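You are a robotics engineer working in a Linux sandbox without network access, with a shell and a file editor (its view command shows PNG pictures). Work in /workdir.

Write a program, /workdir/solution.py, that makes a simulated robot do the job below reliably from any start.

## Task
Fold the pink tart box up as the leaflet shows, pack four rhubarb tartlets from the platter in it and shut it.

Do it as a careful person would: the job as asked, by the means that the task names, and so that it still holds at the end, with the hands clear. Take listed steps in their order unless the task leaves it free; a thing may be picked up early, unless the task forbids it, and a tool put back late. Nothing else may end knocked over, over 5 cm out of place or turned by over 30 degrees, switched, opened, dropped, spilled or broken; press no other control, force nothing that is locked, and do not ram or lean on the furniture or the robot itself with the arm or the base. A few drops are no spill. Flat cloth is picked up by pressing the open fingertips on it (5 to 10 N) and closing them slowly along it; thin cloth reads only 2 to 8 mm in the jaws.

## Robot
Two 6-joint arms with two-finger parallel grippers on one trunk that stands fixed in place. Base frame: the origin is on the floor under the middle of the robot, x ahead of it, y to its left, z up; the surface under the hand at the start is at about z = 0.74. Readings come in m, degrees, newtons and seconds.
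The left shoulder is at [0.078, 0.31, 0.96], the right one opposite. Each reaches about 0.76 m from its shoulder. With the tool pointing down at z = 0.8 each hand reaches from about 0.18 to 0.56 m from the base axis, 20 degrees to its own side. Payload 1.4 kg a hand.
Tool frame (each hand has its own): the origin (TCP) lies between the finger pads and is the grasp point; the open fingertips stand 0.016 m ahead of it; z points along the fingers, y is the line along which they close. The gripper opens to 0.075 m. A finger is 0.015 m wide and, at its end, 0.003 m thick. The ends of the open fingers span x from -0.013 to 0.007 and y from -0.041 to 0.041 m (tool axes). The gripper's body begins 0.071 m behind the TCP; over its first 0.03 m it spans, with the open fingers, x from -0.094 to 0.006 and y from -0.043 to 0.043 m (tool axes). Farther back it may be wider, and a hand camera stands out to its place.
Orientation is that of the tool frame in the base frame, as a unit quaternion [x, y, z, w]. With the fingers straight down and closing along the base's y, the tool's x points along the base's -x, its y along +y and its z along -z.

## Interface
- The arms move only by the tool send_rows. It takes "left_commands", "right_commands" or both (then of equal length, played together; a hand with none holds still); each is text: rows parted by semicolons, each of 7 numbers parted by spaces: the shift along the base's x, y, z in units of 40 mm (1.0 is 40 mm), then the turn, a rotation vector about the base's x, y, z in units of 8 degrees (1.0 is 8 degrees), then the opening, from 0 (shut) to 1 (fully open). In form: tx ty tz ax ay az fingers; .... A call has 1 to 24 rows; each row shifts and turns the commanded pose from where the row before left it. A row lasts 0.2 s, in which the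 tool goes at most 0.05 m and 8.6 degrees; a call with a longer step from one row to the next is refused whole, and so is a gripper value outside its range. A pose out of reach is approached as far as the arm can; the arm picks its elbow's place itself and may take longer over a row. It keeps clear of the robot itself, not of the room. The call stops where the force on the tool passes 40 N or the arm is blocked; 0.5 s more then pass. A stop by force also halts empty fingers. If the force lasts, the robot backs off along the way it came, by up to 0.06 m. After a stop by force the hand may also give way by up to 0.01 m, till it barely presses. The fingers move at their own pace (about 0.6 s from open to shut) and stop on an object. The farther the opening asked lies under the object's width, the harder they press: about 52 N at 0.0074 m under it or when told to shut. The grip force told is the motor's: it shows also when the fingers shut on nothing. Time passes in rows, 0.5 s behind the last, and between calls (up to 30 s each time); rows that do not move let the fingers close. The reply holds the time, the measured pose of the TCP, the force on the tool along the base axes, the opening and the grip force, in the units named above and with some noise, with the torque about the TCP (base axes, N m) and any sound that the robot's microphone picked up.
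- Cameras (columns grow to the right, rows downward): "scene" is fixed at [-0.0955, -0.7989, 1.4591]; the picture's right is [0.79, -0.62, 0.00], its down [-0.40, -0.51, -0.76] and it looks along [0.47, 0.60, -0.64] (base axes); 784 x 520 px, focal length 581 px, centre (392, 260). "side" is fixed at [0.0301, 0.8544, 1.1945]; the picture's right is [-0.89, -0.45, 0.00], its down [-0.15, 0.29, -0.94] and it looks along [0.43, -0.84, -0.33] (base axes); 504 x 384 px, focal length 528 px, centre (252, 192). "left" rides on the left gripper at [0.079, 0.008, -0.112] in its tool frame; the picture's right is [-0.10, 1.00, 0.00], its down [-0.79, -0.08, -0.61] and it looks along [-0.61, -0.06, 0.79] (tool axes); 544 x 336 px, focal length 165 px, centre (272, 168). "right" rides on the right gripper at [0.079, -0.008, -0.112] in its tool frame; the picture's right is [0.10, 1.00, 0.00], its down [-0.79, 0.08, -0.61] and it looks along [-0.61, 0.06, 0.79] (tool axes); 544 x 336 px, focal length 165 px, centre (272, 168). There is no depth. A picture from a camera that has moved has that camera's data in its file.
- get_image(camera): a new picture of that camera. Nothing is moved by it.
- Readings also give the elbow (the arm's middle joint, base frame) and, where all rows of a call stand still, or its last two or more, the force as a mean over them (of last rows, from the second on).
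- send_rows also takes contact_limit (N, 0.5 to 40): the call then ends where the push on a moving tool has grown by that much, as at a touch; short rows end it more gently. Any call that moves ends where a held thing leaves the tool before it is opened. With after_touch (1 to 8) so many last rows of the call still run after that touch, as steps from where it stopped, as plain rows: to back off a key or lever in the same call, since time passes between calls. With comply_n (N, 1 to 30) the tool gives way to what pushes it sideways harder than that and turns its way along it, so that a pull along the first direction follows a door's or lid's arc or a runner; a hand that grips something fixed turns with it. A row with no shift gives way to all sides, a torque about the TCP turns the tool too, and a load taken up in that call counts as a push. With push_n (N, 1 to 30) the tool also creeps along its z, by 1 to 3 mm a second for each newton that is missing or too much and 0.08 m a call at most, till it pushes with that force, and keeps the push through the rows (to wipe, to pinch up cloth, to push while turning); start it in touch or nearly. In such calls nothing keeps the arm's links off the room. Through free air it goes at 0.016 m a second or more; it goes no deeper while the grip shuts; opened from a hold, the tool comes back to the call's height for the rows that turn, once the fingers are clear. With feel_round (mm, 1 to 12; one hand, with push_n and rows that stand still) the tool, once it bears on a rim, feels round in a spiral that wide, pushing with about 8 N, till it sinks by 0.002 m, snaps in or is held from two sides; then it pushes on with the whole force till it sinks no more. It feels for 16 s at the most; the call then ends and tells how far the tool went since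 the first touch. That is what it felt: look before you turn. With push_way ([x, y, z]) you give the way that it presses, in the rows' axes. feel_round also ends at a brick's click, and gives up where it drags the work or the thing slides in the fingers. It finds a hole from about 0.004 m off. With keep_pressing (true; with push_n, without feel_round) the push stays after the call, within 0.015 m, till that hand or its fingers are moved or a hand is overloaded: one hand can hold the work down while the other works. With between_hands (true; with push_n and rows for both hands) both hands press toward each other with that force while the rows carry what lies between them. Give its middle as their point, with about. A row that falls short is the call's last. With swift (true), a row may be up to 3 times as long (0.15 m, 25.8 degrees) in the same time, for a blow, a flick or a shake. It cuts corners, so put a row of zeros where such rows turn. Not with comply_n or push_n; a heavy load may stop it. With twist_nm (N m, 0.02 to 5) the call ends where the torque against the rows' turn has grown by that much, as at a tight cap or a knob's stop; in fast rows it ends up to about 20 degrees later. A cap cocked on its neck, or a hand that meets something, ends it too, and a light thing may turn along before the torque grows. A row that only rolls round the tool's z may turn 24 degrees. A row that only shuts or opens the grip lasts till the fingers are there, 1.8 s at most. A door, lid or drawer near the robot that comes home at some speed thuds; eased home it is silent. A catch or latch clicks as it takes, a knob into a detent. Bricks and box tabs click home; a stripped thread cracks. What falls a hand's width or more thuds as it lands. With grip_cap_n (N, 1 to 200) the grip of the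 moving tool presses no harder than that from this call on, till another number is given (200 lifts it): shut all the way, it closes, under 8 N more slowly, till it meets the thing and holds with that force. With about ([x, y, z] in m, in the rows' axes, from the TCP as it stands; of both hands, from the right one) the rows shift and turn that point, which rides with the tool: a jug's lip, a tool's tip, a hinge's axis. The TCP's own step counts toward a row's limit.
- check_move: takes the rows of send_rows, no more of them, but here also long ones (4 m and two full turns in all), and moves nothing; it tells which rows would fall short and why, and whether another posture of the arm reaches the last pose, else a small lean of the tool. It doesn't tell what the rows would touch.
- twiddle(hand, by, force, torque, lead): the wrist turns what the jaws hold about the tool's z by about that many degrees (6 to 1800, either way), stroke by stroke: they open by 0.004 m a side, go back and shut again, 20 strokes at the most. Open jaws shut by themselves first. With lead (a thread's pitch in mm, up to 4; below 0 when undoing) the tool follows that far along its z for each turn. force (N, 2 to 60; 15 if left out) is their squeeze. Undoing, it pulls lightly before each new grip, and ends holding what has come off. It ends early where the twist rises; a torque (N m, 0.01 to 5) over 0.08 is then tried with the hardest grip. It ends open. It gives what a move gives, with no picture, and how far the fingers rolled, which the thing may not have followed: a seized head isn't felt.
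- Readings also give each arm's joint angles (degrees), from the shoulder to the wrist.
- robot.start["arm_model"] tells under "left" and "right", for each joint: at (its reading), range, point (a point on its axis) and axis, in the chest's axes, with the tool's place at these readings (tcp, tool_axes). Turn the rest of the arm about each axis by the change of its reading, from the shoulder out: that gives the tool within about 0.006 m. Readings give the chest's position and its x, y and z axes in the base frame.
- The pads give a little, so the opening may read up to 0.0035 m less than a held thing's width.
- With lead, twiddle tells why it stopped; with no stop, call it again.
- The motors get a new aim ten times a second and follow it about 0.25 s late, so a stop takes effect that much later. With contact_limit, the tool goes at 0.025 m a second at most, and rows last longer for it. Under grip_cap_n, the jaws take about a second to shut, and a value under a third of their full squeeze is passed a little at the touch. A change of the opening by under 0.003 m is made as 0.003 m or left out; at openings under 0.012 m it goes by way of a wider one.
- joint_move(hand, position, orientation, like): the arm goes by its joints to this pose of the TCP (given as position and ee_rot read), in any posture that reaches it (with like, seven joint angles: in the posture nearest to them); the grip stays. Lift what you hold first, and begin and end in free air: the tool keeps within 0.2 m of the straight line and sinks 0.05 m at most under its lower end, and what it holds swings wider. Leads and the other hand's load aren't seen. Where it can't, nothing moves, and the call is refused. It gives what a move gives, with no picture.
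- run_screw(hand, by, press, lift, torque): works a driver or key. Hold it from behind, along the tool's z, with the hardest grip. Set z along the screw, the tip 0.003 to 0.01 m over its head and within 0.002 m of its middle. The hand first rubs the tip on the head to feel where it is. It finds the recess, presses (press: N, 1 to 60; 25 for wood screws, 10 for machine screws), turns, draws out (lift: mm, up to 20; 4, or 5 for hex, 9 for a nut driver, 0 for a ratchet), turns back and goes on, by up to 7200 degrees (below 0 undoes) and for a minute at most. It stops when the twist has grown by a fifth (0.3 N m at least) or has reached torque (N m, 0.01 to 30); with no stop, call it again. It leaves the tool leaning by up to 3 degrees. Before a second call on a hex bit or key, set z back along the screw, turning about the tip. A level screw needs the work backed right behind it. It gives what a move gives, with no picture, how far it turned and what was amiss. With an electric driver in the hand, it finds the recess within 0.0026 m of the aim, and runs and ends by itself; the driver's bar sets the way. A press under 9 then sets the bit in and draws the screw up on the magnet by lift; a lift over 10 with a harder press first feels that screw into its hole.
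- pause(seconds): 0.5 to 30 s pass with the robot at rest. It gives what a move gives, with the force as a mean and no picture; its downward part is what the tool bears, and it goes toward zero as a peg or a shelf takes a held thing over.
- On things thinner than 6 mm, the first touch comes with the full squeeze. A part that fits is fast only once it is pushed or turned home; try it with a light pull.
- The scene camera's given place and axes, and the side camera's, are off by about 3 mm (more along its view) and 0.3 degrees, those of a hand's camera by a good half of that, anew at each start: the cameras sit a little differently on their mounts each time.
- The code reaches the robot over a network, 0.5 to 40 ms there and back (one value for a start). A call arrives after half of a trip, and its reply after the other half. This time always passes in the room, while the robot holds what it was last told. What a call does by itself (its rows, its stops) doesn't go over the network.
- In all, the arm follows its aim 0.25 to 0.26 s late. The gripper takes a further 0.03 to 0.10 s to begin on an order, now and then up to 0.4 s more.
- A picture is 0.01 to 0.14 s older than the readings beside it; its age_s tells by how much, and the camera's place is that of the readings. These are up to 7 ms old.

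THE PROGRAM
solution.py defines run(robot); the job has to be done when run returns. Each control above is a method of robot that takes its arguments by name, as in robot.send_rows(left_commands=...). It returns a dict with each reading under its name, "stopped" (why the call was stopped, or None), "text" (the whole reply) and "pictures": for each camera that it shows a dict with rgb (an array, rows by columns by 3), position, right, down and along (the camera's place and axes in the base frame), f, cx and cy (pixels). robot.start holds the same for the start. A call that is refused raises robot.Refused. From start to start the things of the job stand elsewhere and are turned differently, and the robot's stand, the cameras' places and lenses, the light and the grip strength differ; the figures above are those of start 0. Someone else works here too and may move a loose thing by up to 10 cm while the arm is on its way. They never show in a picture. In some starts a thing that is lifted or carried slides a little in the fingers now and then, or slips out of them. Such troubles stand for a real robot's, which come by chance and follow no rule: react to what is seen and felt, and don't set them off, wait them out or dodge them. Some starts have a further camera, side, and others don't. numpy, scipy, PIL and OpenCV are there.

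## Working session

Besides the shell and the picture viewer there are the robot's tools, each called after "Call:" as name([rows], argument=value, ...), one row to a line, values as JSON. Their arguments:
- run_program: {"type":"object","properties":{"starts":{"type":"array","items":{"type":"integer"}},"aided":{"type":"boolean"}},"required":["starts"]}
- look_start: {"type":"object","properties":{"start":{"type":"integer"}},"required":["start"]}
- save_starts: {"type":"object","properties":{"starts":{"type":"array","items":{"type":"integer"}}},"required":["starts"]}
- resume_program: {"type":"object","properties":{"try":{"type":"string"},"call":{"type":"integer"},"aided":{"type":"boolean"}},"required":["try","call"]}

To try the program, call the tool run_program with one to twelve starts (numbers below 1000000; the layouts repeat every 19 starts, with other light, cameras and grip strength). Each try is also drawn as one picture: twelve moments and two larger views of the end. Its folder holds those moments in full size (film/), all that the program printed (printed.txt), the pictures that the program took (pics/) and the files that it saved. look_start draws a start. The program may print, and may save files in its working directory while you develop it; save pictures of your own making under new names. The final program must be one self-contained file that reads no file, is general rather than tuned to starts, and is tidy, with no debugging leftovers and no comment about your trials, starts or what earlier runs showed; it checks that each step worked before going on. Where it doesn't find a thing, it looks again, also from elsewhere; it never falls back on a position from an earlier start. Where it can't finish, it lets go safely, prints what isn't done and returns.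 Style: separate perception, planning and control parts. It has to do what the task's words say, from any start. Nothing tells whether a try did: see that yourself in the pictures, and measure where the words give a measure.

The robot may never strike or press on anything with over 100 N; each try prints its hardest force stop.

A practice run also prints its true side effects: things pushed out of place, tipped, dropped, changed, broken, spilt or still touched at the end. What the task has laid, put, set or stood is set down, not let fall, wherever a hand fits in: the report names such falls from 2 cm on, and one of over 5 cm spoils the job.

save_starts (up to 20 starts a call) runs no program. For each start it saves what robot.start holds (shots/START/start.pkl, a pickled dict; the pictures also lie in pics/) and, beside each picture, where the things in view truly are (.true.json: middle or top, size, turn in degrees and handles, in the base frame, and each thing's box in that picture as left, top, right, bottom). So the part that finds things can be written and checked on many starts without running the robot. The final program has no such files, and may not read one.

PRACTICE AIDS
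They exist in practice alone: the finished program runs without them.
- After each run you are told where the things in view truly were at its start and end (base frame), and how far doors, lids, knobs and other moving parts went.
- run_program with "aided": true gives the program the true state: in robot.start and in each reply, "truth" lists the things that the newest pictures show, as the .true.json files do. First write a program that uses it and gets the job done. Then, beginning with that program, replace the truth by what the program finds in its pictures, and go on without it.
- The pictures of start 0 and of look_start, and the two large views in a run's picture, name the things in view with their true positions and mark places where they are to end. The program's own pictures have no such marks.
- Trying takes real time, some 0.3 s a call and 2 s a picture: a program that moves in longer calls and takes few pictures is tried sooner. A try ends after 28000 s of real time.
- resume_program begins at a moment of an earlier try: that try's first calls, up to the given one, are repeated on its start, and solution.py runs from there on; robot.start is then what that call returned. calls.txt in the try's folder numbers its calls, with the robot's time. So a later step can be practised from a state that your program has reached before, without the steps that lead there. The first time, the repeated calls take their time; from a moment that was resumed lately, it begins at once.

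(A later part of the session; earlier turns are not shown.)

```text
truly, parts that move: pink tart box right side turns from 90 (shut) to 0 (open) degrees: 0 at the start, 0 to 131.7 on the way, 89.6 at the end; pink tart box front wall turns from 90 (shut) to 0 (open) degrees: -0 at the start, -2.1 to 90.7 on the way, 89.4 at the end; pink tart box right front ear turns from 90 (shut) to 0 (open) degrees: -0 at the start, -1.3 to 154.3 on the way, 89.6 at the end; pink tart box back wall turns from 90 (shut) to 0 (open) degrees: -0 at the start, -2 to 90.5 on the way, 87.6 at the end; pink tart box right back ear turns from 90 (shut) to 0 (open) degrees: 0 at the start, 0 to 158.3 on the way, 89.6 at the end; pink tart box wall top turns from 90 (shut) to 0 (open) degrees: -0 at the start, -0.1 to 89 on the way, 88.3 at the end; pink tart box left side turns from 90 (shut) to 0 (open) degrees: 0 at the start, 0 to 130.6 on the way, 89.6 at the end; pink tart box inner wall turns from 90 (shut) to 0 (open) degrees: 0 at the start, -0.1 to 137.6 on the way, 90.9 at the end
The box is folded, packed and shut.

start 246: the program ran to its end; ended at 1063 s after 547 calls; force stops 0; side effects: none; picture: runs/116_start246/film.png
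truly, at the start (base frame, m): pink tart box middle [0.425, -0.122, 0.741], turned 173.0 degrees; rhubarb tartlet middle [0.453, 0.21, 0.76], turned 46.0 degrees; pink tart box inside top [0.425, -0.123, 0.743], turned 173.0 degrees; rhubarb tartlet middle [0.376, 0.252, 0.76], turned 83.0 degrees; rhubarb tartlet middle [0.421, 0.334, 0.76], turned 9.0 degrees; rhubarb tartlet middle [0.498, 0.292, 0.76], turned -28.0 degrees; pink tart box right side middle [0.314, -0.108, 0.741], turned to 0.0 degrees (shut 90.0, open 0.0); pink tart box right front ear middle [0.329, 0.009, 0.741], turned to -0.0 degrees (shut 90.0, open 0.0); platter middle [0.437, 0.272, 0.744], turned 152.0 degrees; pink tart box front wall middle [0.439, -0.006, 0.741], turned to -0.0 degrees (shut 90.0, open 0.0); pink tart box right back ear middle [0.3, -0.223, 0.741], turned to 0.0 degrees (shut 90.0, open 0.0); pink tart box wall top middle [0.443, 0.023, 0.741], turned to -0.0 degrees (shut 90.0, open 0.0); pink tart box inner wall middle [0.446, 0.05, 0.741], turned to 0.0 degrees (shut 90.0, open 0.0); pink tart box back wall middle [0.411, -0.237, 0.741], turned to -0.0 degrees (shut 90.0, open 0.0); pink tart box left side middle [0.536, -0.135, 0.741], turned to 0.0 degrees (shut 90.0, open 0.0); pink tart box left front ear middle [0.55, -0.018, 0.741], turned to -0.0 degrees (shut 90.0, open 0.0)
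truly, at the end (base frame, m): pink tart box middle [0.36, -0.083, 0.741], turned -163.0 degrees; pink tart box inside top [0.36, -0.085, 0.743], turned -163.0 degrees; pink tart box right back ear middle [0.33, -0.185, 0.767], turned to 89.5 degrees (shut 90.0, open 0.0); platter middle [0.437, 0.272, 0.744], turned 152.0 degrees; pink tart box back wall middle [0.388, -0.171, 0.767], turned to 87.9 degrees (shut 90.0, open 0.0); pink tart box right lid wing middle [0.284, -0.111, 0.769], turned to 92.4 degrees (shut 90.0, open 0.0); pink tart box right side middle [0.277, -0.109, 0.767], turned to 89.6 degrees (shut 90.0, open 0.0); pink tart box lid middle [0.362, -0.09, 0.788], turned to 94.3 degrees (shut 90.0, open 0.0); pink tart box left side middle [0.443, -0.057, 0.767], turned to 89.6 degrees (shut 90.0, open 0.0); pink tart box wall top middle [0.333, 0.001, 0.792], turned to 87.7 degrees (shut 90.0, open 0.0); gift crate middle [0.545, 0.67, 0.76], turned -90.0 degrees
truly, parts that move: pink tart box right side turns from 90 (shut) to 0 (open) degrees: 0 at the start, 0 to 133.7 on the way, 89.6 at the end; pink tart box right front ear turns from 90 (shut) to 0 (open) degrees: -0 at the start, -0.8 to 152.2 on the way, 88.7 at the end; pink tart box front wall turns from 90 (shut) to 0 (open) degrees: -0 at the start, -1.2 to 90.7 on the way, 89.4 at the end; pink tart box right back ear turns from 90 (shut) to 0 (open) degrees: 0 at the start, -1 to 157.8 on the way, 89.5 at the end; pink tart box wall top turns from 90 (shut) to 0 (open) degrees: -0 at the start, -1 to 88.2 on the way, 87.7 at the end; pink tart box inner wall turns from 90 (shut) to 0 (open) degrees: 0 at the start, -0.3 to 134.1 on the way, 91.4 at the end; pink tart box back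 wall turns from 90 (shut) to 0 (open) degrees: -0 at the start, -1.8 to 90.5 on the way, 87.9 at the end; pink tart box left side turns from 90 (shut) to 0 (open) degrees: 0 at the start, 0 to 136.6 on the way, 89.6 at the end
The box is folded, packed and shut.

start 247: the program ran to its end; ended at 1121 s after 601 calls; force stops 0; side effects: none; picture: runs/116_start247/film.png
truly, at the start (base frame, m): pink tart box middle [0.414, -0.271, 0.741], turned 175.0 degrees; rhubarb tartlet middle [0.417, 0.175, 0.76], turned -40.0 degrees; pink tart box inside top [0.414, -0.273, 0.743], turned 175.0 degrees; rhubarb tartlet middle [0.463, 0.093, 0.76], turned -114.0 degrees; rhubarb tartlet middle [0.386, 0.05, 0.76], turned -151.0 degrees; rhubarb tartlet middle [0.34, 0.132, 0.76], turned -77.0 degrees; gift crate middle [0.495, 0.47, 0.76], turned -90.0 degrees; pink tart box right side middle [0.303, -0.261, 0.741], turned to 0.0 degrees (shut 90.0, open 0.0); pink tart box right front ear middle [0.313, -0.144, 0.741], turned to -0.0 degrees (shut 90.0, open 0.0); pink tart box front wall middle [0.424, -0.155, 0.741], turned to -0.0 degrees (shut 90.0, open 0.0); pink tart box wall top middle [0.427, -0.126, 0.741], turned to -0.0 degrees (shut 90.0, open 0.0); pink tart box right back ear middle [0.293, -0.377, 0.741], turned to 0.0 degrees (shut 90.0, open 0.0); pink tart box inner wall middle [0.429, -0.098, 0.741], turned to 0.0 degrees (shut 90.0, open 0.0); pink tart box back wall middle [0.404, -0.387, 0.741], turned to -0.0 degrees (shut 90.0, open 0.0); pink tart box left side middle [0.525, -0.281, 0.741], turned to 0.0 degrees (shut 90.0, open 0.0); pink tart box left front ear middle [0.535, -0.164, 0.741], turned to -0.0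 degrees (shut 90.0, open 0.0)
truly, at the end (base frame, m): pink tart box middle [0.378, -0.176, 0.741], turned -166.0 degrees; pink tart box inside top [0.379, -0.177, 0.743], turned -166.0 degrees; pink tart box right back ear middle [0.343, -0.276, 0.767], turned to 89.6 degrees (shut 90.0, open 0.0); pink tart box back wall middle [0.401, -0.265, 0.767], turned to 87.6 degrees (shut 90.0, open 0.0); pink tart box right lid wing middle [0.3, -0.2, 0.769], turned to 90.7 degrees (shut 90.0, open 0.0); pink tart box right side middle [0.294, -0.197, 0.767], turned to 89.6 degrees (shut 90.0, open 0.0); pink tart box lid middle [0.38, -0.182, 0.788], turned to 94.5 degrees (shut 90.0, open 0.0); gift crate middle [0.495, 0.47, 0.76], turned -90.0 degrees; pink tart box left lid wing middle [0.458, -0.16, 0.769], turned to 93.5 degrees (shut 90.0, open 0.0); pink tart box wall top middle [0.357, -0.09, 0.792], turned to 88.1 degrees (shut 90.0, open 0.0); pink tart box left side middle [0.462, -0.154, 0.767], turned to 89.6 degrees (shut 90.0, open 0.0); pink tart box lid flap middle [0.359, -0.098, 0.764], turned to 85.2 degrees (shut 90.0, open 0.0); pink tart box inner wall middle [0.358, -0.093, 0.767], turned to 91.1 degrees (shut 90.0, open 0.0); pink tart box front wall middle [0.356, -0.086, 0.767], turned to 89.4 degrees (shut 90.0, open 0.0); platter middle [0.403, 0.115, 0.744], turned 30.0 degrees
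truly, parts that move: pink tart box right side turns from 90 (shut) to 0 (open) degrees: 0 at the start, 0 to 132.8 on the way, 89.6 at the end; pink tart box right front ear turns from 90 (shut) to 0 (open) degrees: -0 at the start, -1.5 to 158 on the way, 89.6 at the end; pink tart box front wall turns from 90 (shut) to 0 (open) degrees: -0 at the start, -2.9 to 91.1 on the way, 89.4 at the end; pink tart box wall top turns from 90 (shut) to 0 (open) degrees: -0 at the start, -0.9 to 88.7 on the way, 88.1 at the end; pink tart box right back ear turns from 90 (shut) to 0 (open) degrees: 0 at the start, -0.2 to 157.8 on the way, 89.6 at the end; pink tart box inner wall turns from 90 (shut) to 0 (open) degrees: 0 at the start, 0 to 139 on the way, 91.1 at the end; pink tart box back wall turns from 90 (shut) to 0 (open) degrees: -0 at the start, -1.9 to 90.5 on the way, 87.6 at the end; pink tart box left side turns from 90 (shut) to 0 (open) degrees: 0 at the start, 0 to 132.1 on the way, 89.6 at the end
packing tartlet 3: the tartlet is not where it was
The box is folded, packed and shut.

start 248: the program ran to its end; ended at 1132 s after 612 calls; force stops 0; side effects: none; picture: runs/116_start248/film.png
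truly, at the start (base frame, m): pink tart box middle [0.315, -0.185, 0.741], turned -179.0 degrees; rhubarb tartlet middle [0.262, 0.155, 0.76], turned 71.0 degrees; pink tart box inside top [0.315, -0.186, 0.743], turned -179.0 degrees; rhubarb tartlet middle [0.323, 0.227, 0.76], turned -3.0 degrees; rhubarb tartlet middle [0.39, 0.171, 0.76], turned -40.0 degrees; rhubarb tartlet middle [0.329, 0.099, 0.76], turned 34.0 degrees; pink tart box front wall middle [0.313, -0.068, 0.741], turned to -0.0 degrees (shut 90.0, open 0.0); pink tart box wall top middle [0.312, -0.04, 0.741], turned to -0.0 degrees (shut 90.0, open 0.0); pink tart box inner wall middle [0.311, -0.012, 0.741], turned to 0.0 degrees (shut 90.0, open 0.0); pink tart box left front ear middle [0.424, -0.065, 0.741], turned to -0.0 degrees (shut 90.0, open 0.0); platter middle [0.326, 0.163, 0.744], turned 140.0 degrees; pink tart box right front ear middle [0.201, -0.07, 0.741], turned to -0.0 degrees (shut 90.0, open 0.0); pink tart box left side middle [0.427, -0.182, 0.741], turned to 0.0 degrees (shut 90.0, open 0.0); pink tart box right side middle [0.204, -0.187, 0.741], turned to 0.0 degrees (shut 90.0, open 0.0); pink tart box back wall middle [0.318, -0.301, 0.741], turned to -0.0 degrees (shut 90.0, open 0.0); pink tart box left back ear middle [0.43, -0.298, 0.741], turned to 0.0 degrees (shut 90.0, open 0.0)
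truly, at the end (base frame, m): pink tart box middle [0.367, -0.163, 0.741], turned -167.0 degrees; pink tart box inside top [0.368, -0.165, 0.743], turned -167.0 degrees; pink tart box right back ear middle [0.33, -0.262, 0.767], turned to 89.6 degrees (shut 90.0, open 0.0); pink tart box back wall middle [0.388, -0.253, 0.767], turned to 87.6 degrees (shut 90.0, open 0.0); pink tart box right lid wing middle [0.289, -0.186, 0.769], turned to 93.5 degrees (shut 90.0, open 0.0); pink tart box right side middle [0.283, -0.183, 0.767], turned to 89.6 degrees (shut 90.0, open 0.0); pink tart box lid middle [0.369, -0.17, 0.788], turned to 94.5 degrees (shut 90.0, open 0.0); platter middle [0.326, 0.163, 0.744], turned 140.0 degrees; gift crate middle [0.495, 0.57, 0.76], turned -90.0 degrees; pink tart box left side middle [0.452, -0.143, 0.767], turned to 89.6 degrees (shut 90.0, open 0.0); pink tart box wall top middle [0.347, -0.077, 0.792], turned to 87.9 degrees (shut 90.0, open 0.0); pink tart box lid flap middle [0.349, -0.085, 0.764], turned to 85.2 degrees (shut 90.0, open 0.0); pink tart box inner wall middle [0.348, -0.08, 0.767], turned to 91.3 degrees (shut 90.0, open 0.0); pink tart box front wall middle [0.346, -0.073, 0.767], turned to 89.4 degrees (shut 90.0, open 0.0)
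truly, parts that move: pink tart box front wall turns from 90 (shut) to 0 (open) degrees: -0 at the start, -3.3 to 90.6 on the way, 89.4 at the end; pink tart box wall top turns from 90 (shut) to 0 (open) degrees: -0 at the start, -0.1 to 88.1 on the way, 87.9 at the end; pink tart box inner wall turns from 90 (shut) to 0 (open) degrees: 0 at the start, 0 to 138.1 on the way, 91.3 at the end; pink tart box left front ear turns from 90 (shut) to 0 (open) degrees: -0 at the start, -0.7 to 157.8 on the way, 89.6 at the end; pink tart box right front ear turns from 90 (shut) to 0 (open) degrees: -0 at the start, -0 to 158.6 on the way, 89.6 at the end; pink tart box left side turns from 90 (shut) to 0 (open) degrees: 0 at the start, 0 to 133.7 on the way, 89.6 at the end; pink tart box right side turns from 90 (shut) to 0 (open) degrees: 0 at the start, 0 to 131.8 on the way, 89.6 at the end; pink tart box back wall turns from 90 (shut) to 0 (open) degrees: -0 at the start, -1.8 to 90.5 on the way, 87.6 at the end
folding the far panel: the jaws are empty
folding the far panel: the jaws are empty
The box is folded, packed and shut.

start 249: the program ran to its end; ended at 1062 s after 550 calls; force stops 1, the hardest at 40 N; side effects: none; picture: runs/116_start249/film.png
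truly, at the start (base frame, m): pink tart box middle [0.346, -0.143, 0.741], turned 167.0 degrees; rhubarb tartlet middle [0.348, 0.15, 0.76], turned -88.0 degrees; pink tart box inside top [0.345, -0.145, 0.743], turned 167.0 degrees; rhubarb tartlet middle [0.344, 0.238, 0.76], turned -51.0 degrees; rhubarb tartlet middle [0.254, 0.146, 0.76], turned -14.0 degrees; rhubarb tartlet middle [0.25, 0.234, 0.76], turned 23.0 degrees; pink tart box right front ear middle [0.263, -0.004, 0.741], turned to -0.0 degrees (shut 90.0, open 0.0); pink tart box right side middle [0.237, -0.119, 0.741], turned to 0.0 degrees (shut 90.0, open 0.0); pink tart box front wall middle [0.371, -0.029, 0.741], turned to -0.0 degrees (shut 90.0, open 0.0); pink tart box wall top middle [0.377, -0.001, 0.741], turned to -0.0 degrees (shut 90.0, open 0.0); pink tart box inner wall middle [0.384, 0.026, 0.741], turned to 0.0 degrees (shut 90.0, open 0.0); platter middle [0.299, 0.192, 0.744], turned 92.0 degrees; pink tart box right back ear middle [0.212, -0.232, 0.741], turned to 0.0 degrees (shut 90.0, open 0.0); pink tart box back wall middle [0.32, -0.257, 0.741], turned to -0.0 degrees (shut 90.0, open 0.0); pink tart box left front ear middle [0.48, -0.053, 0.741], turned to -0.0 degrees (shut 90.0, open 0.0); pink tart box left side middle [0.455, -0.167, 0.741], turned to 0.0 degrees (shut 90.0, open 0.0)
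truly, at the end (base frame, m): pink tart box middle [0.401, -0.169, 0.741], turned -167.0 degrees; pink tart box inside top [0.402, -0.171, 0.743], turned -167.0 degrees; pink tart box right back ear middle [0.364, -0.269, 0.767], turned to 89.6 degrees (shut 90.0, open 0.0); pink tart box back wall middle [0.423, -0.26, 0.767], turned to 87.6 degrees (shut 90.0, open 0.0); pink tart box right lid wing middle [0.323, -0.193, 0.769], turned to 92.3 degrees (shut 90.0, open 0.0); pink tart box right side middle [0.317, -0.189, 0.767], turned to 89.6 degrees (shut 90.0, open 0.0); platter middle [0.299, 0.192, 0.744], turned 92.0 degrees; pink tart box lid middle [0.403, -0.176, 0.788], turned to 94.5 degrees (shut 90.0, open 0.0); pink tart box wall top middle [0.381, -0.083, 0.792], turned to 88.2 degrees (shut 90.0, open 0.0); gift crate middle [0.495, 0.62, 0.76], turned -90.0 degrees; pink tart box left side middle [0.486, -0.15, 0.767], turned to 89.6 degrees (shut 90.0, open 0.0); pink tart box lid flap middle [0.383, -0.091, 0.764], turned to 85.2 degrees (shut 90.0, open 0.0); pink tart box inner wall middle [0.382, -0.087, 0.767], turned to 91.0 degrees (shut 90.0, open 0.0); pink tart box front wall middle [0.38, -0.08, 0.767], turned to 89.4 degrees (shut 90.0, open 0.0)
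truly, parts that move: pink tart box right front ear turns from 90 (shut) to 0 (open) degrees: -0 at the start, -0.4 to 159 on the way, 89.6 at the end; pink tart box right side turns from 90 (shut) to 0 (open) degrees: 0 at the start, 0 to 131.7 on the way, 89.6 at the end; pink tart box front wall turns from 90 (shut) to 0 (open) degrees: -0 at the start, -2.5 to 90.7 on the way, 89.4 at the end; pink tart box wall top turns from 90 (shut) to 0 (open) degrees: -0 at the start, -4.7 to 88.5 on the way, 88.2 at the end; pink tart box inner wall turns from 90 (shut) to 0 (open) degrees: 0 at the start, 0 to 137.4 on the way, 91 at the end; pink tart box right back ear turns from 90 (shut) to 0 (open) degrees: 0 at the start, -0.8 to 158.1 on the way, 89.6 at the end; pink tart box back wall turns from 90 (shut) to 0 (open) degrees: -0 at the start, -1.8 to 90.5 on the way, 87.6 at the end; pink tart box left front ear turns from 90 (shut) to 0 (open) degrees: -0 at the start, -0.1 to 157.1 on the way, 89.6 at the end
The box is folded, packed and shut.

start 250: the program ran to its end; ended at 1586 s after 872 calls; force stops 0; side effects: none; picture: runs/116_start250/film.png
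truly, at the start (base frame, m): pink tart box middle [0.439, -0.09, 0.741], turned 162.0 degrees; rhubarb tartlet middle [0.54, 0.211, 0.76], turned 65.0 degrees; pink tart box inside top [0.438, -0.092, 0.743], turned 162.0 degrees; rhubarb tartlet middle [0.668, 0.212, 0.76], turned -46.0 degrees; rhubarb tartlet middle [0.6, 0.147, 0.76], turned 28.0 degrees; rhubarb tartlet middle [0.608, 0.276, 0.76], turned -9.0 degrees; pink tart box right side middle [0.332, -0.056, 0.741], turned to -0.0 degrees (shut 90.0, open 0.0); pink tart box right back ear middle [0.297, -0.167, 0.741], turned to 0.0 degrees (shut 90.0, open 0.0); pink tart box back wall middle [0.403, -0.201, 0.741], turned to -0.0 degrees (shut 90.0, open 0.0); pink tart box right front ear middle [0.368, 0.056, 0.741], turned to -0.0 degrees (shut 90.0, open 0.0); pink tart box front wall middle [0.474, 0.021, 0.741], turned to -0.0 degrees (shut 90.0, open 0.0); pink tart box right lid wing middle [0.271, -0.28, 0.741], turned to 0.0 degrees (shut 90.0, open 0.0); pink tart box inner wall middle [0.491, 0.075, 0.741], turned to -0.0 degrees (shut 90.0, open 0.0); pink tart box wall top middle [0.483, 0.048, 0.741], turned to -0.0 degrees (shut 90.0, open 0.0); pink tart box left side middle [0.545, -0.124, 0.741], turned to -0.0 degrees (shut 90.0, open 0.0); pink tart box lid middle [0.369, -0.307, 0.741], turned to -0.0 degrees (shut 90.0, open 0.0)
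truly, at the end (base frame, m): pink tart box middle [0.467, -0.201, 0.741], turned -137.0 degrees; rhubarb tartlet middle [0.519, -0.205, 0.755], turned -18.0 degrees; pink tart box inside top [0.468, -0.202, 0.743], turned -137.0 degrees; rhubarb tartlet middle [0.454, -0.251, 0.755], turned 4.0 degrees; rhubarb tartlet middle [0.473, -0.149, 0.755], turned 56.0 degrees; rhubarb tartlet middle [0.418, -0.192, 0.755], turned 108.0 degrees; pink tart box right lid wing middle [0.511, -0.37, 0.864], turned to 82.3 degrees (shut 90.0, open 0.0); pink tart box right side middle [0.405, -0.26, 0.767], turned to 91.3 degrees (shut 90.0, open 0.0); pink tart box right back ear middle [0.485, -0.305, 0.766], turned to 90.7 degrees (shut 90.0, open 0.0); pink tart box lid flap middle [0.603, -0.345, 0.946], turned to 60.5 degrees (shut 90.0, open 0.0); pink tart box lid middle [0.583, -0.324, 0.852], turned to 19.3 degrees (shut 90.0, open 0.0); pink tart box wall top middle [0.406, -0.137, 0.792], turned to 87.4 degrees (shut 90.0, open 0.0); pink tart box inner wall middle [0.409, -0.139, 0.767], turned to 91.8 degrees (shut 90.0, open 0.0); pink tart box back wall middle [0.543, -0.281, 0.759], turned to 42.8 degrees (shut 90.0, open 0.0); pink tart box front wall middle [0.404, -0.134, 0.767], turned to 89.4 degrees (shut 90.0, open 0.0); pink tart box left lid wing middle [0.631, -0.256, 0.864], turned to 91.6 degrees (shut 90.0, open 0.0)
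truly, parts that move: pink tart box right side turns from 90 (shut) to 0 (open) degrees: -0 at the start, -0 to 134.2 on the way, 91.3 at the end; pink tart box right back ear turns from 90 (shut) to 0 (open) degrees: 0 at the start, -0.1 to 157.5 on the way, 90.7 at the end; pink tart box back wall turns from 90 (shut) to 0 (open) degrees: -0 at the start, -2.2 to 90.6 on the way, 42.8 at the end; pink tart box right front ear turns from 90 (shut) to 0 (open) degrees: -0 at the start, -0.8 to 154.5 on the way, 89.6 at the end; pink tart box front wall turns from 90 (shut) to 0 (open) degrees: -0 at the start, -3.6 to 90.6 on the way, 89.4 at the end; pink tart box right lid wing turns from 90 (shut) to 0 (open) degrees: 0 at the start, 0 to 153.4 on the way, 82.3 at the end; pink tart box inner wall turns from 90 (shut) to 0 (open) degrees: -0 at the start, -0.2 to 137.7 on the way, 91.8 at the end; pink tart box wall top turns from 90 (shut) to 0 (open) degrees: -0 at the start, -0 to 88.1 on the way, 87.4 at the end
folding the far panel: the jaws are empty
folding the near wing panel: the jaws are empty
packing tartlet 1: the tartlet is not where it was
packing tartlet 4: the tartlet is not in the jaws
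shutting the lid: something is in the way of the lid
shutting the lid: something is in the way of the lid
shutting the lid: something is in the way of the lid
shutting the lid: something is in the way of the lid
shutting the lid: something is in the way of the lid
shutting the lid: something is in the way of the lid
shutting the lid: something is in the way of the lid
shutting the lid: something is in the way of the lid
shutting the lid: something is in the way of the lid
shutting the lid: something is in the way of the lid
shutting the lid: something is in the way of the lid
shutting the lid: no hand reaches the flap
Not done: shutting the lid, and the steps after it.

start 251: the program ran to its end; ended at 1093 s after 581 calls; force stops 0; side effects: none; picture: runs/116_start251/film.png
truly, at the start (base frame, m): pink tart box middle [0.436, -0.278, 0.741], turned 174.0 degrees; rhubarb tartlet middle [0.429, 0.124, 0.76], turned 63.0 degrees; pink tart box inside top [0.435, -0.279, 0.743], turned 174.0 degrees; rhubarb tartlet middle [0.499, 0.186, 0.76], turned -11.0 degrees; rhubarb tartlet middle [0.557, 0.12, 0.76], turned -48.0 degrees; rhubarb tartlet middle [0.487, 0.058, 0.76], turned 26.0 degrees; pink tart box right front ear middle [0.337, -0.149, 0.741], turned to -0.0 degrees (shut 90.0, open 0.0); pink tart box right side middle [0.324, -0.266, 0.741], turned to 0.0 degrees (shut 90.0, open 0.0); pink tart box front wall middle [0.448, -0.161, 0.741], turned to -0.0 degrees (shut 90.0, open 0.0); pink tart box wall top middle [0.451, -0.133, 0.741], turned to -0.0 degrees (shut 90.0, open 0.0); pink tart box inner wall middle [0.454, -0.105, 0.741], turned to 0.0 degrees (shut 90.0, open 0.0); pink tart box right back ear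 middle [0.312, -0.381, 0.741], turned to 0.0 degrees (shut 90.0, open 0.0); pink tart box back wall middle [0.423, -0.394, 0.741], turned to -0.0 degrees (shut 90.0, open 0.0); pink tart box left front ear middle [0.559, -0.172, 0.741], turned to -0.0 degrees (shut 90.0, open 0.0); pink tart box left side middle [0.547, -0.289, 0.741], turned to 0.0 degrees (shut 90.0, open 0.0); pink tart box left back ear middle [0.534, -0.405, 0.741], turned to 0.0 degrees (shut 90.0, open 0.0)
truly, at the end (base frame, m): pink tart box middle [0.381, -0.147, 0.741], turned -155.0 degrees; pink tart box inside top [0.382, -0.149, 0.743], turned -155.0 degrees; pink tart box right lid wing middle [0.309, -0.186, 0.769], turned to 91.6 degrees (shut 90.0, open 0.0); pink tart box right side middle [0.303, -0.184, 0.767], turned to 91.5 degrees (shut 90.0, open 0.0); pink tart box back wall middle [0.42, -0.231, 0.767], turned to 87.6 degrees (shut 90.0, open 0.0); pink tart box lid middle [0.384, -0.154, 0.788], turned to 94.6 degrees (shut 90.0, open 0.0); gift crate middle [0.545, 0.52, 0.76], turned -90.0 degrees; pink tart box wall top middle [0.344, -0.067, 0.792], turned to 88.1 degrees (shut 90.0, open 0.0); pink tart box left lid wing middle [0.457, -0.117, 0.769], turned to 92.5 degrees (shut 90.0, open 0.0); pink tart box lid flap middle [0.347, -0.075, 0.764], turned to 85.2 degrees (shut 90.0, open 0.0); pink tart box inner wall middle [0.346, -0.071, 0.767], turned to 91.1 degrees (shut 90.0, open 0.0); pink tart box left side middle [0.46, -0.111, 0.767], turned to 89.6 degrees (shut 90.0, open 0.0); pink tart box front wall middle [0.343, -0.064, 0.767], turned to 89.4 degrees (shut 90.0, open 0.0); platter middle [0.493, 0.122, 0.744], turned 132.0 degrees
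truly, parts that move: pink tart box right front ear turns from 90 (shut) to 0 (open) degrees: -0 at the start, -0.6 to 158.2 on the way, 89.6 at the end; pink tart box right side turns from 90 (shut) to 0 (open) degrees: 0 at the start, 0 to 134 on the way, 91.5 at the end; pink tart box front wall turns from 90 (shut) to 0 (open) degrees: -0 at the start, -1.4 to 90.6 on the way, 89.4 at the end; pink tart box wall top turns from 90 (shut) to 0 (open) degrees: -0 at the start, -0 to 88.4 on the way, 88.1 at the end; pink tart box inner wall turns from 90 (shut) to 0 (open) degrees: 0 at the start, 0 to 134.5 on the way, 91.1 at the end; pink tart box right back ear turns from 90 (shut) to 0 (open) degrees: 0 at the start, -0.3 to 158.2 on the way, 89.5 at the end; pink tart box back wall turns from 90 (shut) to 0 (open) degrees: -0 at the start, -1.8 to 90.5 on the way, 87.6 at the end; pink tart box left front ear turns from 90 (shut) to 0 (open) degrees: -0 at the start, -0 to 157.2 on the way, 89.6 at the end
packing tartlet 1: the tartlet is not where it was
The box is folded, packed and shut.
```

```bash
cd /workdir; cat src/h_folds.py
```

```text
class Folds(Moves):
    """The motions that fold the box."""

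    def raise_panel(self, stroke):
        """Lift a panel off the table: squeeze it from rim to hinge, tilt the hand and clasp it."""
        rig, panel, hand = self.rig, stroke.panel, self.begin(stroke)
        box, width = self.tracker.box, panel.depth + 0.003
        outward = box[:3, :3] @ panel.outward
        self.press(hand, box @ outer_pose(stroke, -2.2, FULL_OPEN, panel.depth + 0.008), PINCH_PUSH, -3 * outward)
        self.tracker.doubt(stroke.name)
        widths = np.arange(width - 0.0025, FULL_OPEN - 0.003, 0.0031)[::-1]
        push, inner = -PINCH_PUSH * Z - 3 * outward, fingertip(stroke.rotation, 0.45 * width, -panel.outward)
        if not rig.follow(hand, [hand.goal] * len(widths), widths, [push] * len(widths), at=inner * (0, 1, 1)):
            raise Stuck("the squeeze was stopped")
        tip = apply(inverse(box) @ hand.pose, fingertip(stroke.rotation, hand.width, panel.outward))
        box = shifted(box, ((tip - panel.pivot) @ panel.outward - panel.depth) * outward)
        tilts = np.arange(0, stroke.tilt + 1, 3)
        rig.glide(hand, [box @ pinch_pose(stroke, tilt, width, 0.003) for tilt in tilts], push=push)
        rig.glide(hand, box @ pinch_pose(stroke, stroke.tilt, width + 0.01, 0), width + 0.01, -4 * Z, rest=1)
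        self.box_at(box)
        tools, widths = self.clasp(hand, stroke, 13, 70, 4)
        rig.glide(hand, self.tracker.box @ tools[[-2, -3]], widths[[-2, -3]], step=0.008)
        rig.glide(hand, [hand.target] * 2 + [self.tracker.box @ stroke.tools[0]], FULL_OPEN, step=0.02)
        self.see(hand, {stroke.name: 28})

    def crease(self, stroke):
        """Clasp a raised panel, bend it past upright and hold it there."""
        rig, hand, rest = self.rig, self.begin(stroke), rest_angle(stroke.degrees)

        def bend(start, end):
            angles = np.linspace(start, end, 2 + int(abs(end - start) / 7))[1:]
            rig.glide(hand, [self.tracker.box @ face_pose(stroke, a) for a in angles], push=-4 * Z, degrees=8, rest=1)
            self.check_grip(hand)

        self.tracker.doubt(stroke.name)
        self.clasp(hand, stroke, min(slope_of(stroke.name, self.tracker.angles), 80), 90, 2)
        bend(90, stroke.degrees)
        rig.wait(SET_TIME)
        bend(stroke.degrees, stroke.back)
        self.carried(hand, face_pose(stroke, stroke.back))
        self.let_go(hand)
        self.see(hand, {"top": 5, "inner": rest - 8} if stroke.name == "inner" else {stroke.name: rest})

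    def flatten(self, stroke):
        """Lay a standing panel nearly flat, so that it springs back to upright."""
        rig, hand = self.rig, self.begin(stroke)
        self.press(hand, self.tracker.box @ stroke.way[0], FLATTEN_PUSH)
        self.tracker.doubt(stroke.name)
        box = self.tracker.box
        way = shifted(box, apply(hand.pose, TIPS) - apply(box @ stroke.way[0], TIPS)) @ stroke.way
        if not rig.glide(hand, way[1:], stroke.widths[1:], -FLATTEN_PUSH * Z, step=0.003, rest=1):
            raise Stuck("the push was stopped")
        rig.wait(SET_TIME)
        rig.glide(hand, way[-3::-2], stroke.widths[-3::-2], -FLATTEN_PUSH * Z, step=0.005, rest=1)
        self.let_off(hand)
        self.see(hand, {stroke.name: rest_angle(stroke.degrees - 12)})

    def fold_ear(self, stroke):
        """Take an ear by its faces, twist it far in and hold it there."""
        rig, name, hand = self.rig, stroke.name, self.begin(stroke, 0.04)
        box, angles, grip = self.tracker.box, self.tracker.angles, stroke.tools[1]
        slant = 0.036 * np.radians(stroke.start - angles[stroke.wall]) * PANELS[stroke.wall].outward
        self.tracker.doubt(name)
        rig.glide(hand, box @ shifted(grip, slant), step=0.015)
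        rig.glide(hand, [hand.target, box @ grip], 0.0, rest=2)
        self.check_grip(hand)
        rest = rest_angle(stroke.degrees)
        there, back = (np.arange(stroke.degrees, end, -7.5) for end in (max(angles[name], -12), rest))
        rig.glide(hand, [box @ ear_pose(stroke, a) for a in there[::-1]], degrees=8.2, rest=1)
        rig.wait(SET_TIME)
        self.check_grip(hand)
        rig.glide(hand, [box @ ear_pose(stroke, a) for a in back], degrees=8.2, rest=1)
        self.let_go(hand)
        self.see(hand, {name: rest - 2})

    def swing(self, hand, stroke, tilt, radius, lift):
        """Push the half-raised front wall upright with the outer fingertip, harder if it lags."""
        box, panel, angles = self.tracker.box, stroke.panel, np.linspace(45, 90, 7)
        for force in (4, 6, 8):
            tools = [box @ outer_pose(stroke, tilt, hand.width, *on_face(a, radius)) for a in angles]
            pushes = [force * box[:3, :3] @ turn_deg(panel.axis, a) @ Z * (1, 1, lift) for a in angles]
            self.rig.glide(hand, tools, push=pushes, rest=1)
            tip = apply(inverse(box) @ hand.pose, fingertip(stroke.rotation, hand.width, Y)) - panel.pivot
            reached, angles = np.degrees(np.arctan2(tip[2], tip[1] - CARD / 2)), [90, 90]
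            if reached > 84:
                break
        return reached

    def lift_front(self, stroke):
        """Lift the front wall by the inner wall, then push it upright from below."""
        rig, tracker, hand = self.rig, self.tracker, self.begin(stroke, 0.04)
        if tracker.angles["front"] < 12:
            way = tracker.box @ stroke.lift
            self.seize(hand, way[1])
            tracker.doubt("front")
            for tool in way[2:-2]:
                rig.insist(hand, tool)
            rig.wait(SET_TIME)
            self.check_grip(hand)
            rig.glide(hand, way[-2], rest=1)
            rig.glide(hand, way[[-2, -2, -1]], GAPE, step=0.02)
            self.see(hand, {"front": 20, "inner": tracker.angles["inner"]})
        way = tracker.box @ stroke.shove
        tracker.doubt("front")
        rig.glide(hand, way[:2], FULL_OPEN, step=0.02, degrees=8)
        rig.settle(hand, way[1], 0.003)
        rig.glide(hand, way[2], step=0.008)
        rig.glide(hand, way[3], push=2.5 * Z, step=0.008)
        reached = self.swing(hand, stroke, -45, 0.04, lift=1)
        rig.wait(SET_TIME)
        rig.glide(hand, way[-2:], step=0.015)
        self.see(hand, {"front": rest_angle(reached), "inner": tracker.angles["inner"]})

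    def roll_in(self, stroke):
        """Push the front wall upright, roll the inner wall in and press its tabs home."""
        rig, hand = self.rig, self.begin(stroke)
        box, raised = self.tracker.box, 0
        self.tracker.doubt("front", "inner")
        rig.glide(hand, box @ stroke.shove[1], step=0.015)
        rig.settle(hand, box @ stroke.shove[1], 0.003)
        self.swing(hand, stroke, -52, 0.037, lift=0)
        rig.glide(hand, line(hand.pose, box @ stroke.roll[0], 0.005)[0], push=-3 * box[:3, 1], rest=1)
        rig.heard = ""
        for tool, width, down in zip(box @ stroke.roll, stroke.widths, (0, 3, 5, 7, 9, 12)):
            raised += 0.6 * (hand.target[2, 3] - raised - hand.pose[2, 3])
            rig.glide(hand, shifted(tool, raised * Z), [width], -4 * box[:3, 1] - down * Z,
                      step=0.005, degrees=3, rest=1)
        rig.grip(hand, 0.0)
        if not 0.002 < hand.width < 0.015:
            rig.glide(hand, [hand.pose] * 3 + [backed(hand.pose, 0.07)], FULL_OPEN, step=0.02)
            raise Stuck("the inner wall has not gone down")
        clicks = self.seat(hand, stroke)
        rig.glide(hand, hand.pose, GAPE if clicks else FULL_OPEN, rest=1)
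        rig.glide(hand, box @ stroke.away, step=0.02)
        if not clicks:
            raise Stuck("the tabs have not clicked")
        self.tracker.expect_creases(LOCKED, 2)
        self.eyes.look(hand.side)

    def seat(self, hand, stroke):
        """Press the roll down with the palm while the jaws work its tabs over the slots."""
        rig, box = self.rig, self.tracker.box
        rig.glide(hand, box @ stroke.seat, 0.016, np.outer((0, 3, 8), -Z) - 2 * box[:3, 1], degrees=4, rest=1, at=PALM)
        self.let_off(rig.other(hand))
        rig.grip(hand, 0.0)
        widths = [0] * 3 + [0.012, 0.012, 0.006] * 3 + [0.012] * 3
        since_click = 0
        for force in (28, 31, 34, 34, 34, 34):
            pushes = [force / 2] + [force] * (len(widths) - 3) + [force / 2 + 3, 6]
            since_click += rig.heard.count("click") >= 2
            rig.follow(hand, [hand.q] * len(widths), widths, np.outer(pushes, -Z), at=PALM)
            if since_click == 2:
                break
        return rig.heard.count("click")

    def lift_back(self, stroke):
        """Lift the lid by its flap till the fingers can get under it."""
        rig, hand = self.rig, self.begin(stroke, 0.04)
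        way = self.tracker.box @ stroke.tools
        self.seize(hand, way[1])
        self.tracker.doubt("back")
        rig.glide(hand, way[2:-3], step=0.025)
        rig.wait(SET_TIME)
        rig.glide(hand, way[-3:-1], step=0.025, rest=1)
        self.let_go(hand, 0.05)
        self.see(hand, {"back": 22, "lid": 0, "flap": self.tracker.angles["flap"]})

    def push_lid(self, hand, stroke, start, end):
        """Follow the lid over a part of its way, and go back if it jams."""
        tools = [self.tracker.box @ lid_pose(stroke, a) for a in np.linspace(start, end, 2 + int(abs(end - start) / 5))]
        self.rig.glide(hand, tools, step=0.02, rest=1)
        if end > start and hand.lag(tools[-1]) > 0.015:
            self.rig.glide(hand, tools[np.argmin([hand.lag(tool) for tool in tools[1:]])::-1], step=0.02)
            self.tracker.doubt("back", "lid")
            raise Stuck("something is in the way of the lid")
        self.tracker.expect_creases(lid_angles(end), 3)

    def raise_back(self, stroke):
        """Push the back wall upright and let its crease set."""
        hand = self.begin(stroke, 0.0)
        self.push_lid(hand, stroke, slope_of("lid", self.tracker.angles) - 3, LID_UP)
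        self.rig.wait(SET_TIME)
        self.push_lid(hand, stroke, LID_UP, 35)
        self.let_go(hand, 0.0)
        self.see(hand, {"back": 40, "lid": 4})

    def shut_lid(self, stroke):
        """One hand brings the lid over and then backs the box; the other tucks the flap in."""
        tracker = self.tracker
        strokes = self.planner.choose(tuck_step(tracker.angles), tracker.box)
        if not strokes:
            raise Stuck("no hand reaches the flap")
        pusher = self.begin(stroke, 0.0)
        self.push_lid(pusher, stroke, slope_of("lid", tracker.angles) - 3, LID_HANDED)
        self.release()
        pusher.holding = stroke
        self.tuck(*strokes)

    def tuck(self, stroke, backstop):
        """Take over the lid, fold its flap in behind the front wall and press it down."""
        rig, tracker, hand = self.rig, self.tracker, self.begin(stroke)
        other = rig.other(hand)
        rig.glide(hand, tracker.box @ stroke.way[:2], push=-0.7 * Z, rest=1)
        tracker.expect_creases(lid_angles(TUCK[0][0]), 2)
        hand.holding = stroke
        self.let_go(other, 0.0)
        self.hold(backstop)
        box, hand.holding = tracker.box, None
        tracker.doubt("lid", "flap")
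        pushes = [(0, 1), (0, 1), (1, 1), (2, 1), (3, 1), (3, 2), (3, 2), (0, 3), (0, 3), (0, 4)]
        for tool, width, (inward, down) in zip(box @ stroke.way[2:-1], stroke.widths[2:-1], pushes):
            rig.glide(hand, tool, [width], -inward * box[:3, 1] - down * Z, step=0.005, degrees=4, rest=1)
        self.let_off(hand)
        rig.grip(hand, 0.0)
        rig.glide(hand, box @ stroke.way[-1], push=-2 * Z, rest=1)
        self.let_off(hand)
        self.let_go(other, 0.0)
        self.see(hand, {"back": 90, "lid": 89, "flap": 90})
```

View /workdir/runs/116_start250/film.png

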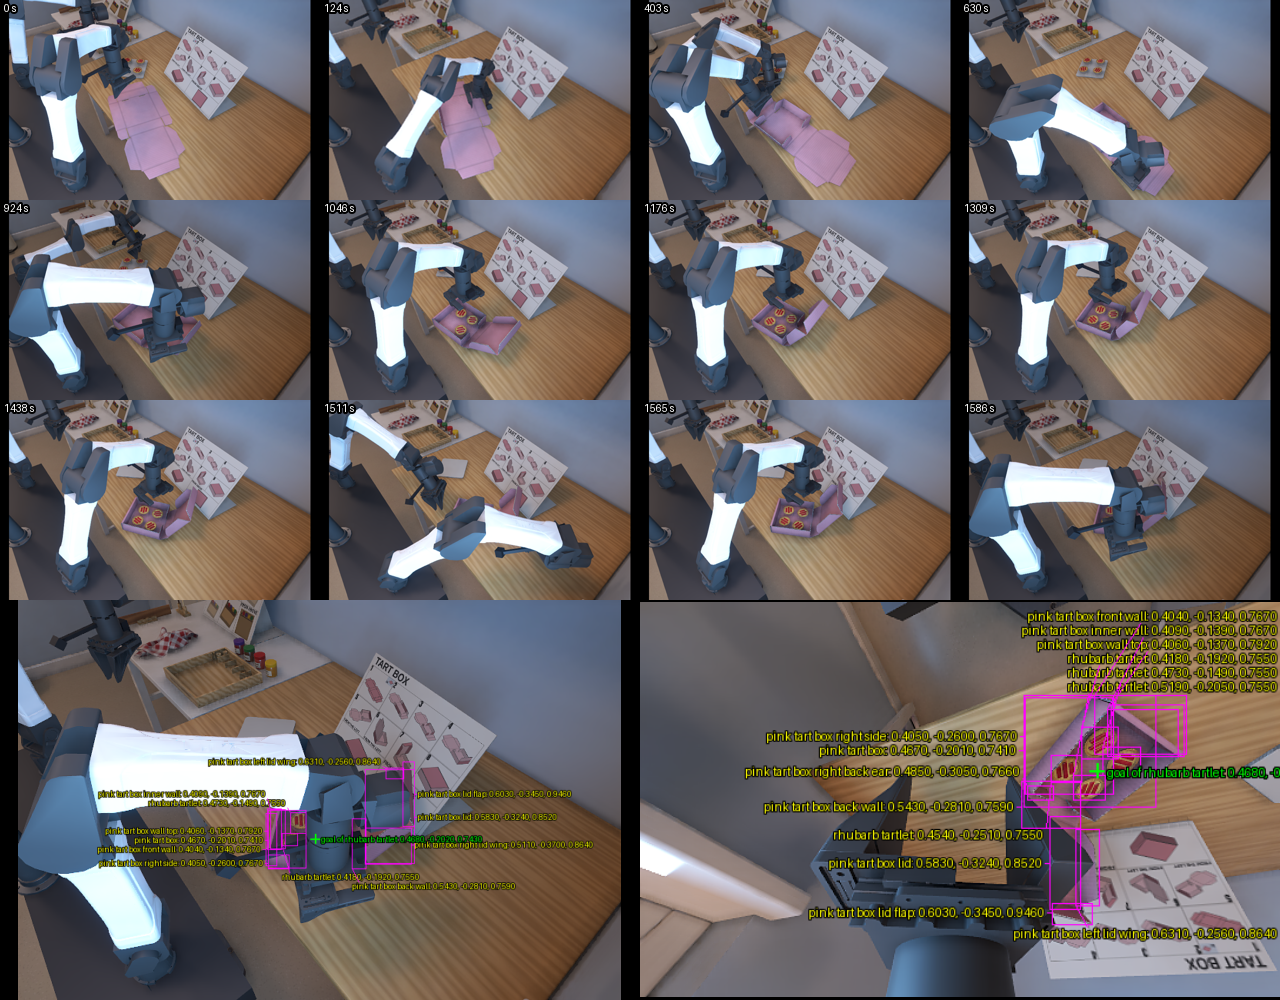

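```bash
cd /workdir && ls runs/116_start250 runs/116_start250/pics | tail -130 | tr '\n' ' '; awk 'NR>=590 && NR<=650' runs/116_start250/calls.txt | cut -c1-110
```

```text
781_scene.json 781_scene.png 782_side.json 782_side.png 785_left.json 785_left.png 786_right.json 786_right.png 787_scene.json 787_scene.png 788_side.json 788_side.png 791_left.json 791_left.png 794_right.json 794_right.png 800_left.json 800_left.png 801_right.json 801_right.png 802_scene.json 802_scene.png 803_side.json 803_side.png 806_left.json 806_left.png 807_right.json 807_right.png 808_scene.json 808_scene.png 809_side.json 809_side.png 812_left.json 812_left.png 815_right.json 815_right.png 823_left.json 823_left.png 824_right.json 824_right.png 825_scene.json 825_scene.png 826_side.json 826_side.png 829_left.json 829_left.png 830_right.json 830_right.png 831_scene.json 831_scene.png 832_side.json 832_side.png 835_left.json 835_left.png 838_right.json 838_right.png 845_left.json 845_left.png 846_right.json 846_right.png 847_scene.json 847_scene.png 848_side.json 848_side.png 851_left.json 851_left.png 852_right.json 852_right.png 853_scene.json 853_scene.png 854_side.json 854_side.png 857_left.json 857_left.png 860_right.json 860_right.png 868_left.json 868_left.png 869_right.json 869_right.png 870_scene.json 870_scene.png 871_side.json 871_side.png 874_left.json 874_left.png 875_right.json 875_right.png 876_scene.json 876_scene.png 877_side.json 877_side.png 880_left.json 880_left.png 883_right.json 883_right.png 889_left.json 889_left.png 890_right.json 890_right.png 891_scene.json 891_scene.png 892_side.json 892_side.png 895_left.json 895_left.png 896_right.json 896_right.png 897_scene.json 897_scene.png 898_side.json 898_side.png 900_left.json 900_left.png 904_left.json 904_left.png 905_right.json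 905_right.png 906_scene.json 906_scene.png 907_side.json 907_side.png 910_left.json 910_left.png 911_right.json 911_right.png 912_scene.json 912_scene.png 913_side.json 913_side.png 590 1051.3 s send_rows
591 1055.1 s send_rows
592 1055.1 s get_image
593 1058.1 s send_rows
594 1058.1 s get_image
595 1059.5 s send_rows
596 1059.5 s get_image
597 1061.3 s send_rows
598 1062.3 s send_rows
599 1063.2 s send_rows
600 1064.5 s send_rows
601 1065.7 s send_rows
602 1067.2 s send_rows
603 1068.5 s send_rows
604 1069.2 s send_rows
605 1071.2 s send_rows
606 1074.9 s send_rows
607 1075.0 s get_image
608 1077.8 s send_rows
609 1080.7 s send_rows
610 1080.8 s get_image
611 1086.0 s send_rows
612 1089.0 s send_rows
613 1089.0 s get_image
614 1089.1 s get_image
615 1093.4 s send_rows
616 1093.5 s get_image
617 1096.1 s send_rows
618 1102.3 s send_rows
619 1103.6 s send_rows
620 1103.6 s get_image
621 1109.1 s send_rows
622 1110.8 s send_rows
623 1116.2 s send_rows
624 1117.1 s send_rows
625 1118.1 s send_rows
626 1120.2 s send_rows
627 1120.3 s get_image
628 1120.3 s get_image
629 1120.4 s get_image
630 1120.5 s get_image
631 1126.2 s send_rows
632 1132.5 s send_rows
633 1134.7 s send_rows
634 1134.7 s get_image
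635 1134.8 s get_image
636 1134.8 s get_image
637 1134.9 s get_image
638 1139.2 s send_rows
639 1139.2 s get_image
640 1141.9 s send_rows
641 1147.8 s send_rows
642 1147.8 s get_image
643 1153.3 s send_rows
644 1154.1 s send_rows
645 1158.8 s send_rows
646 1159.8 s send_rows
647 1161.9 s send_rows
648 1162.0 s get_image
649 1162.0 s get_image
650 1162.1 s get_image
```

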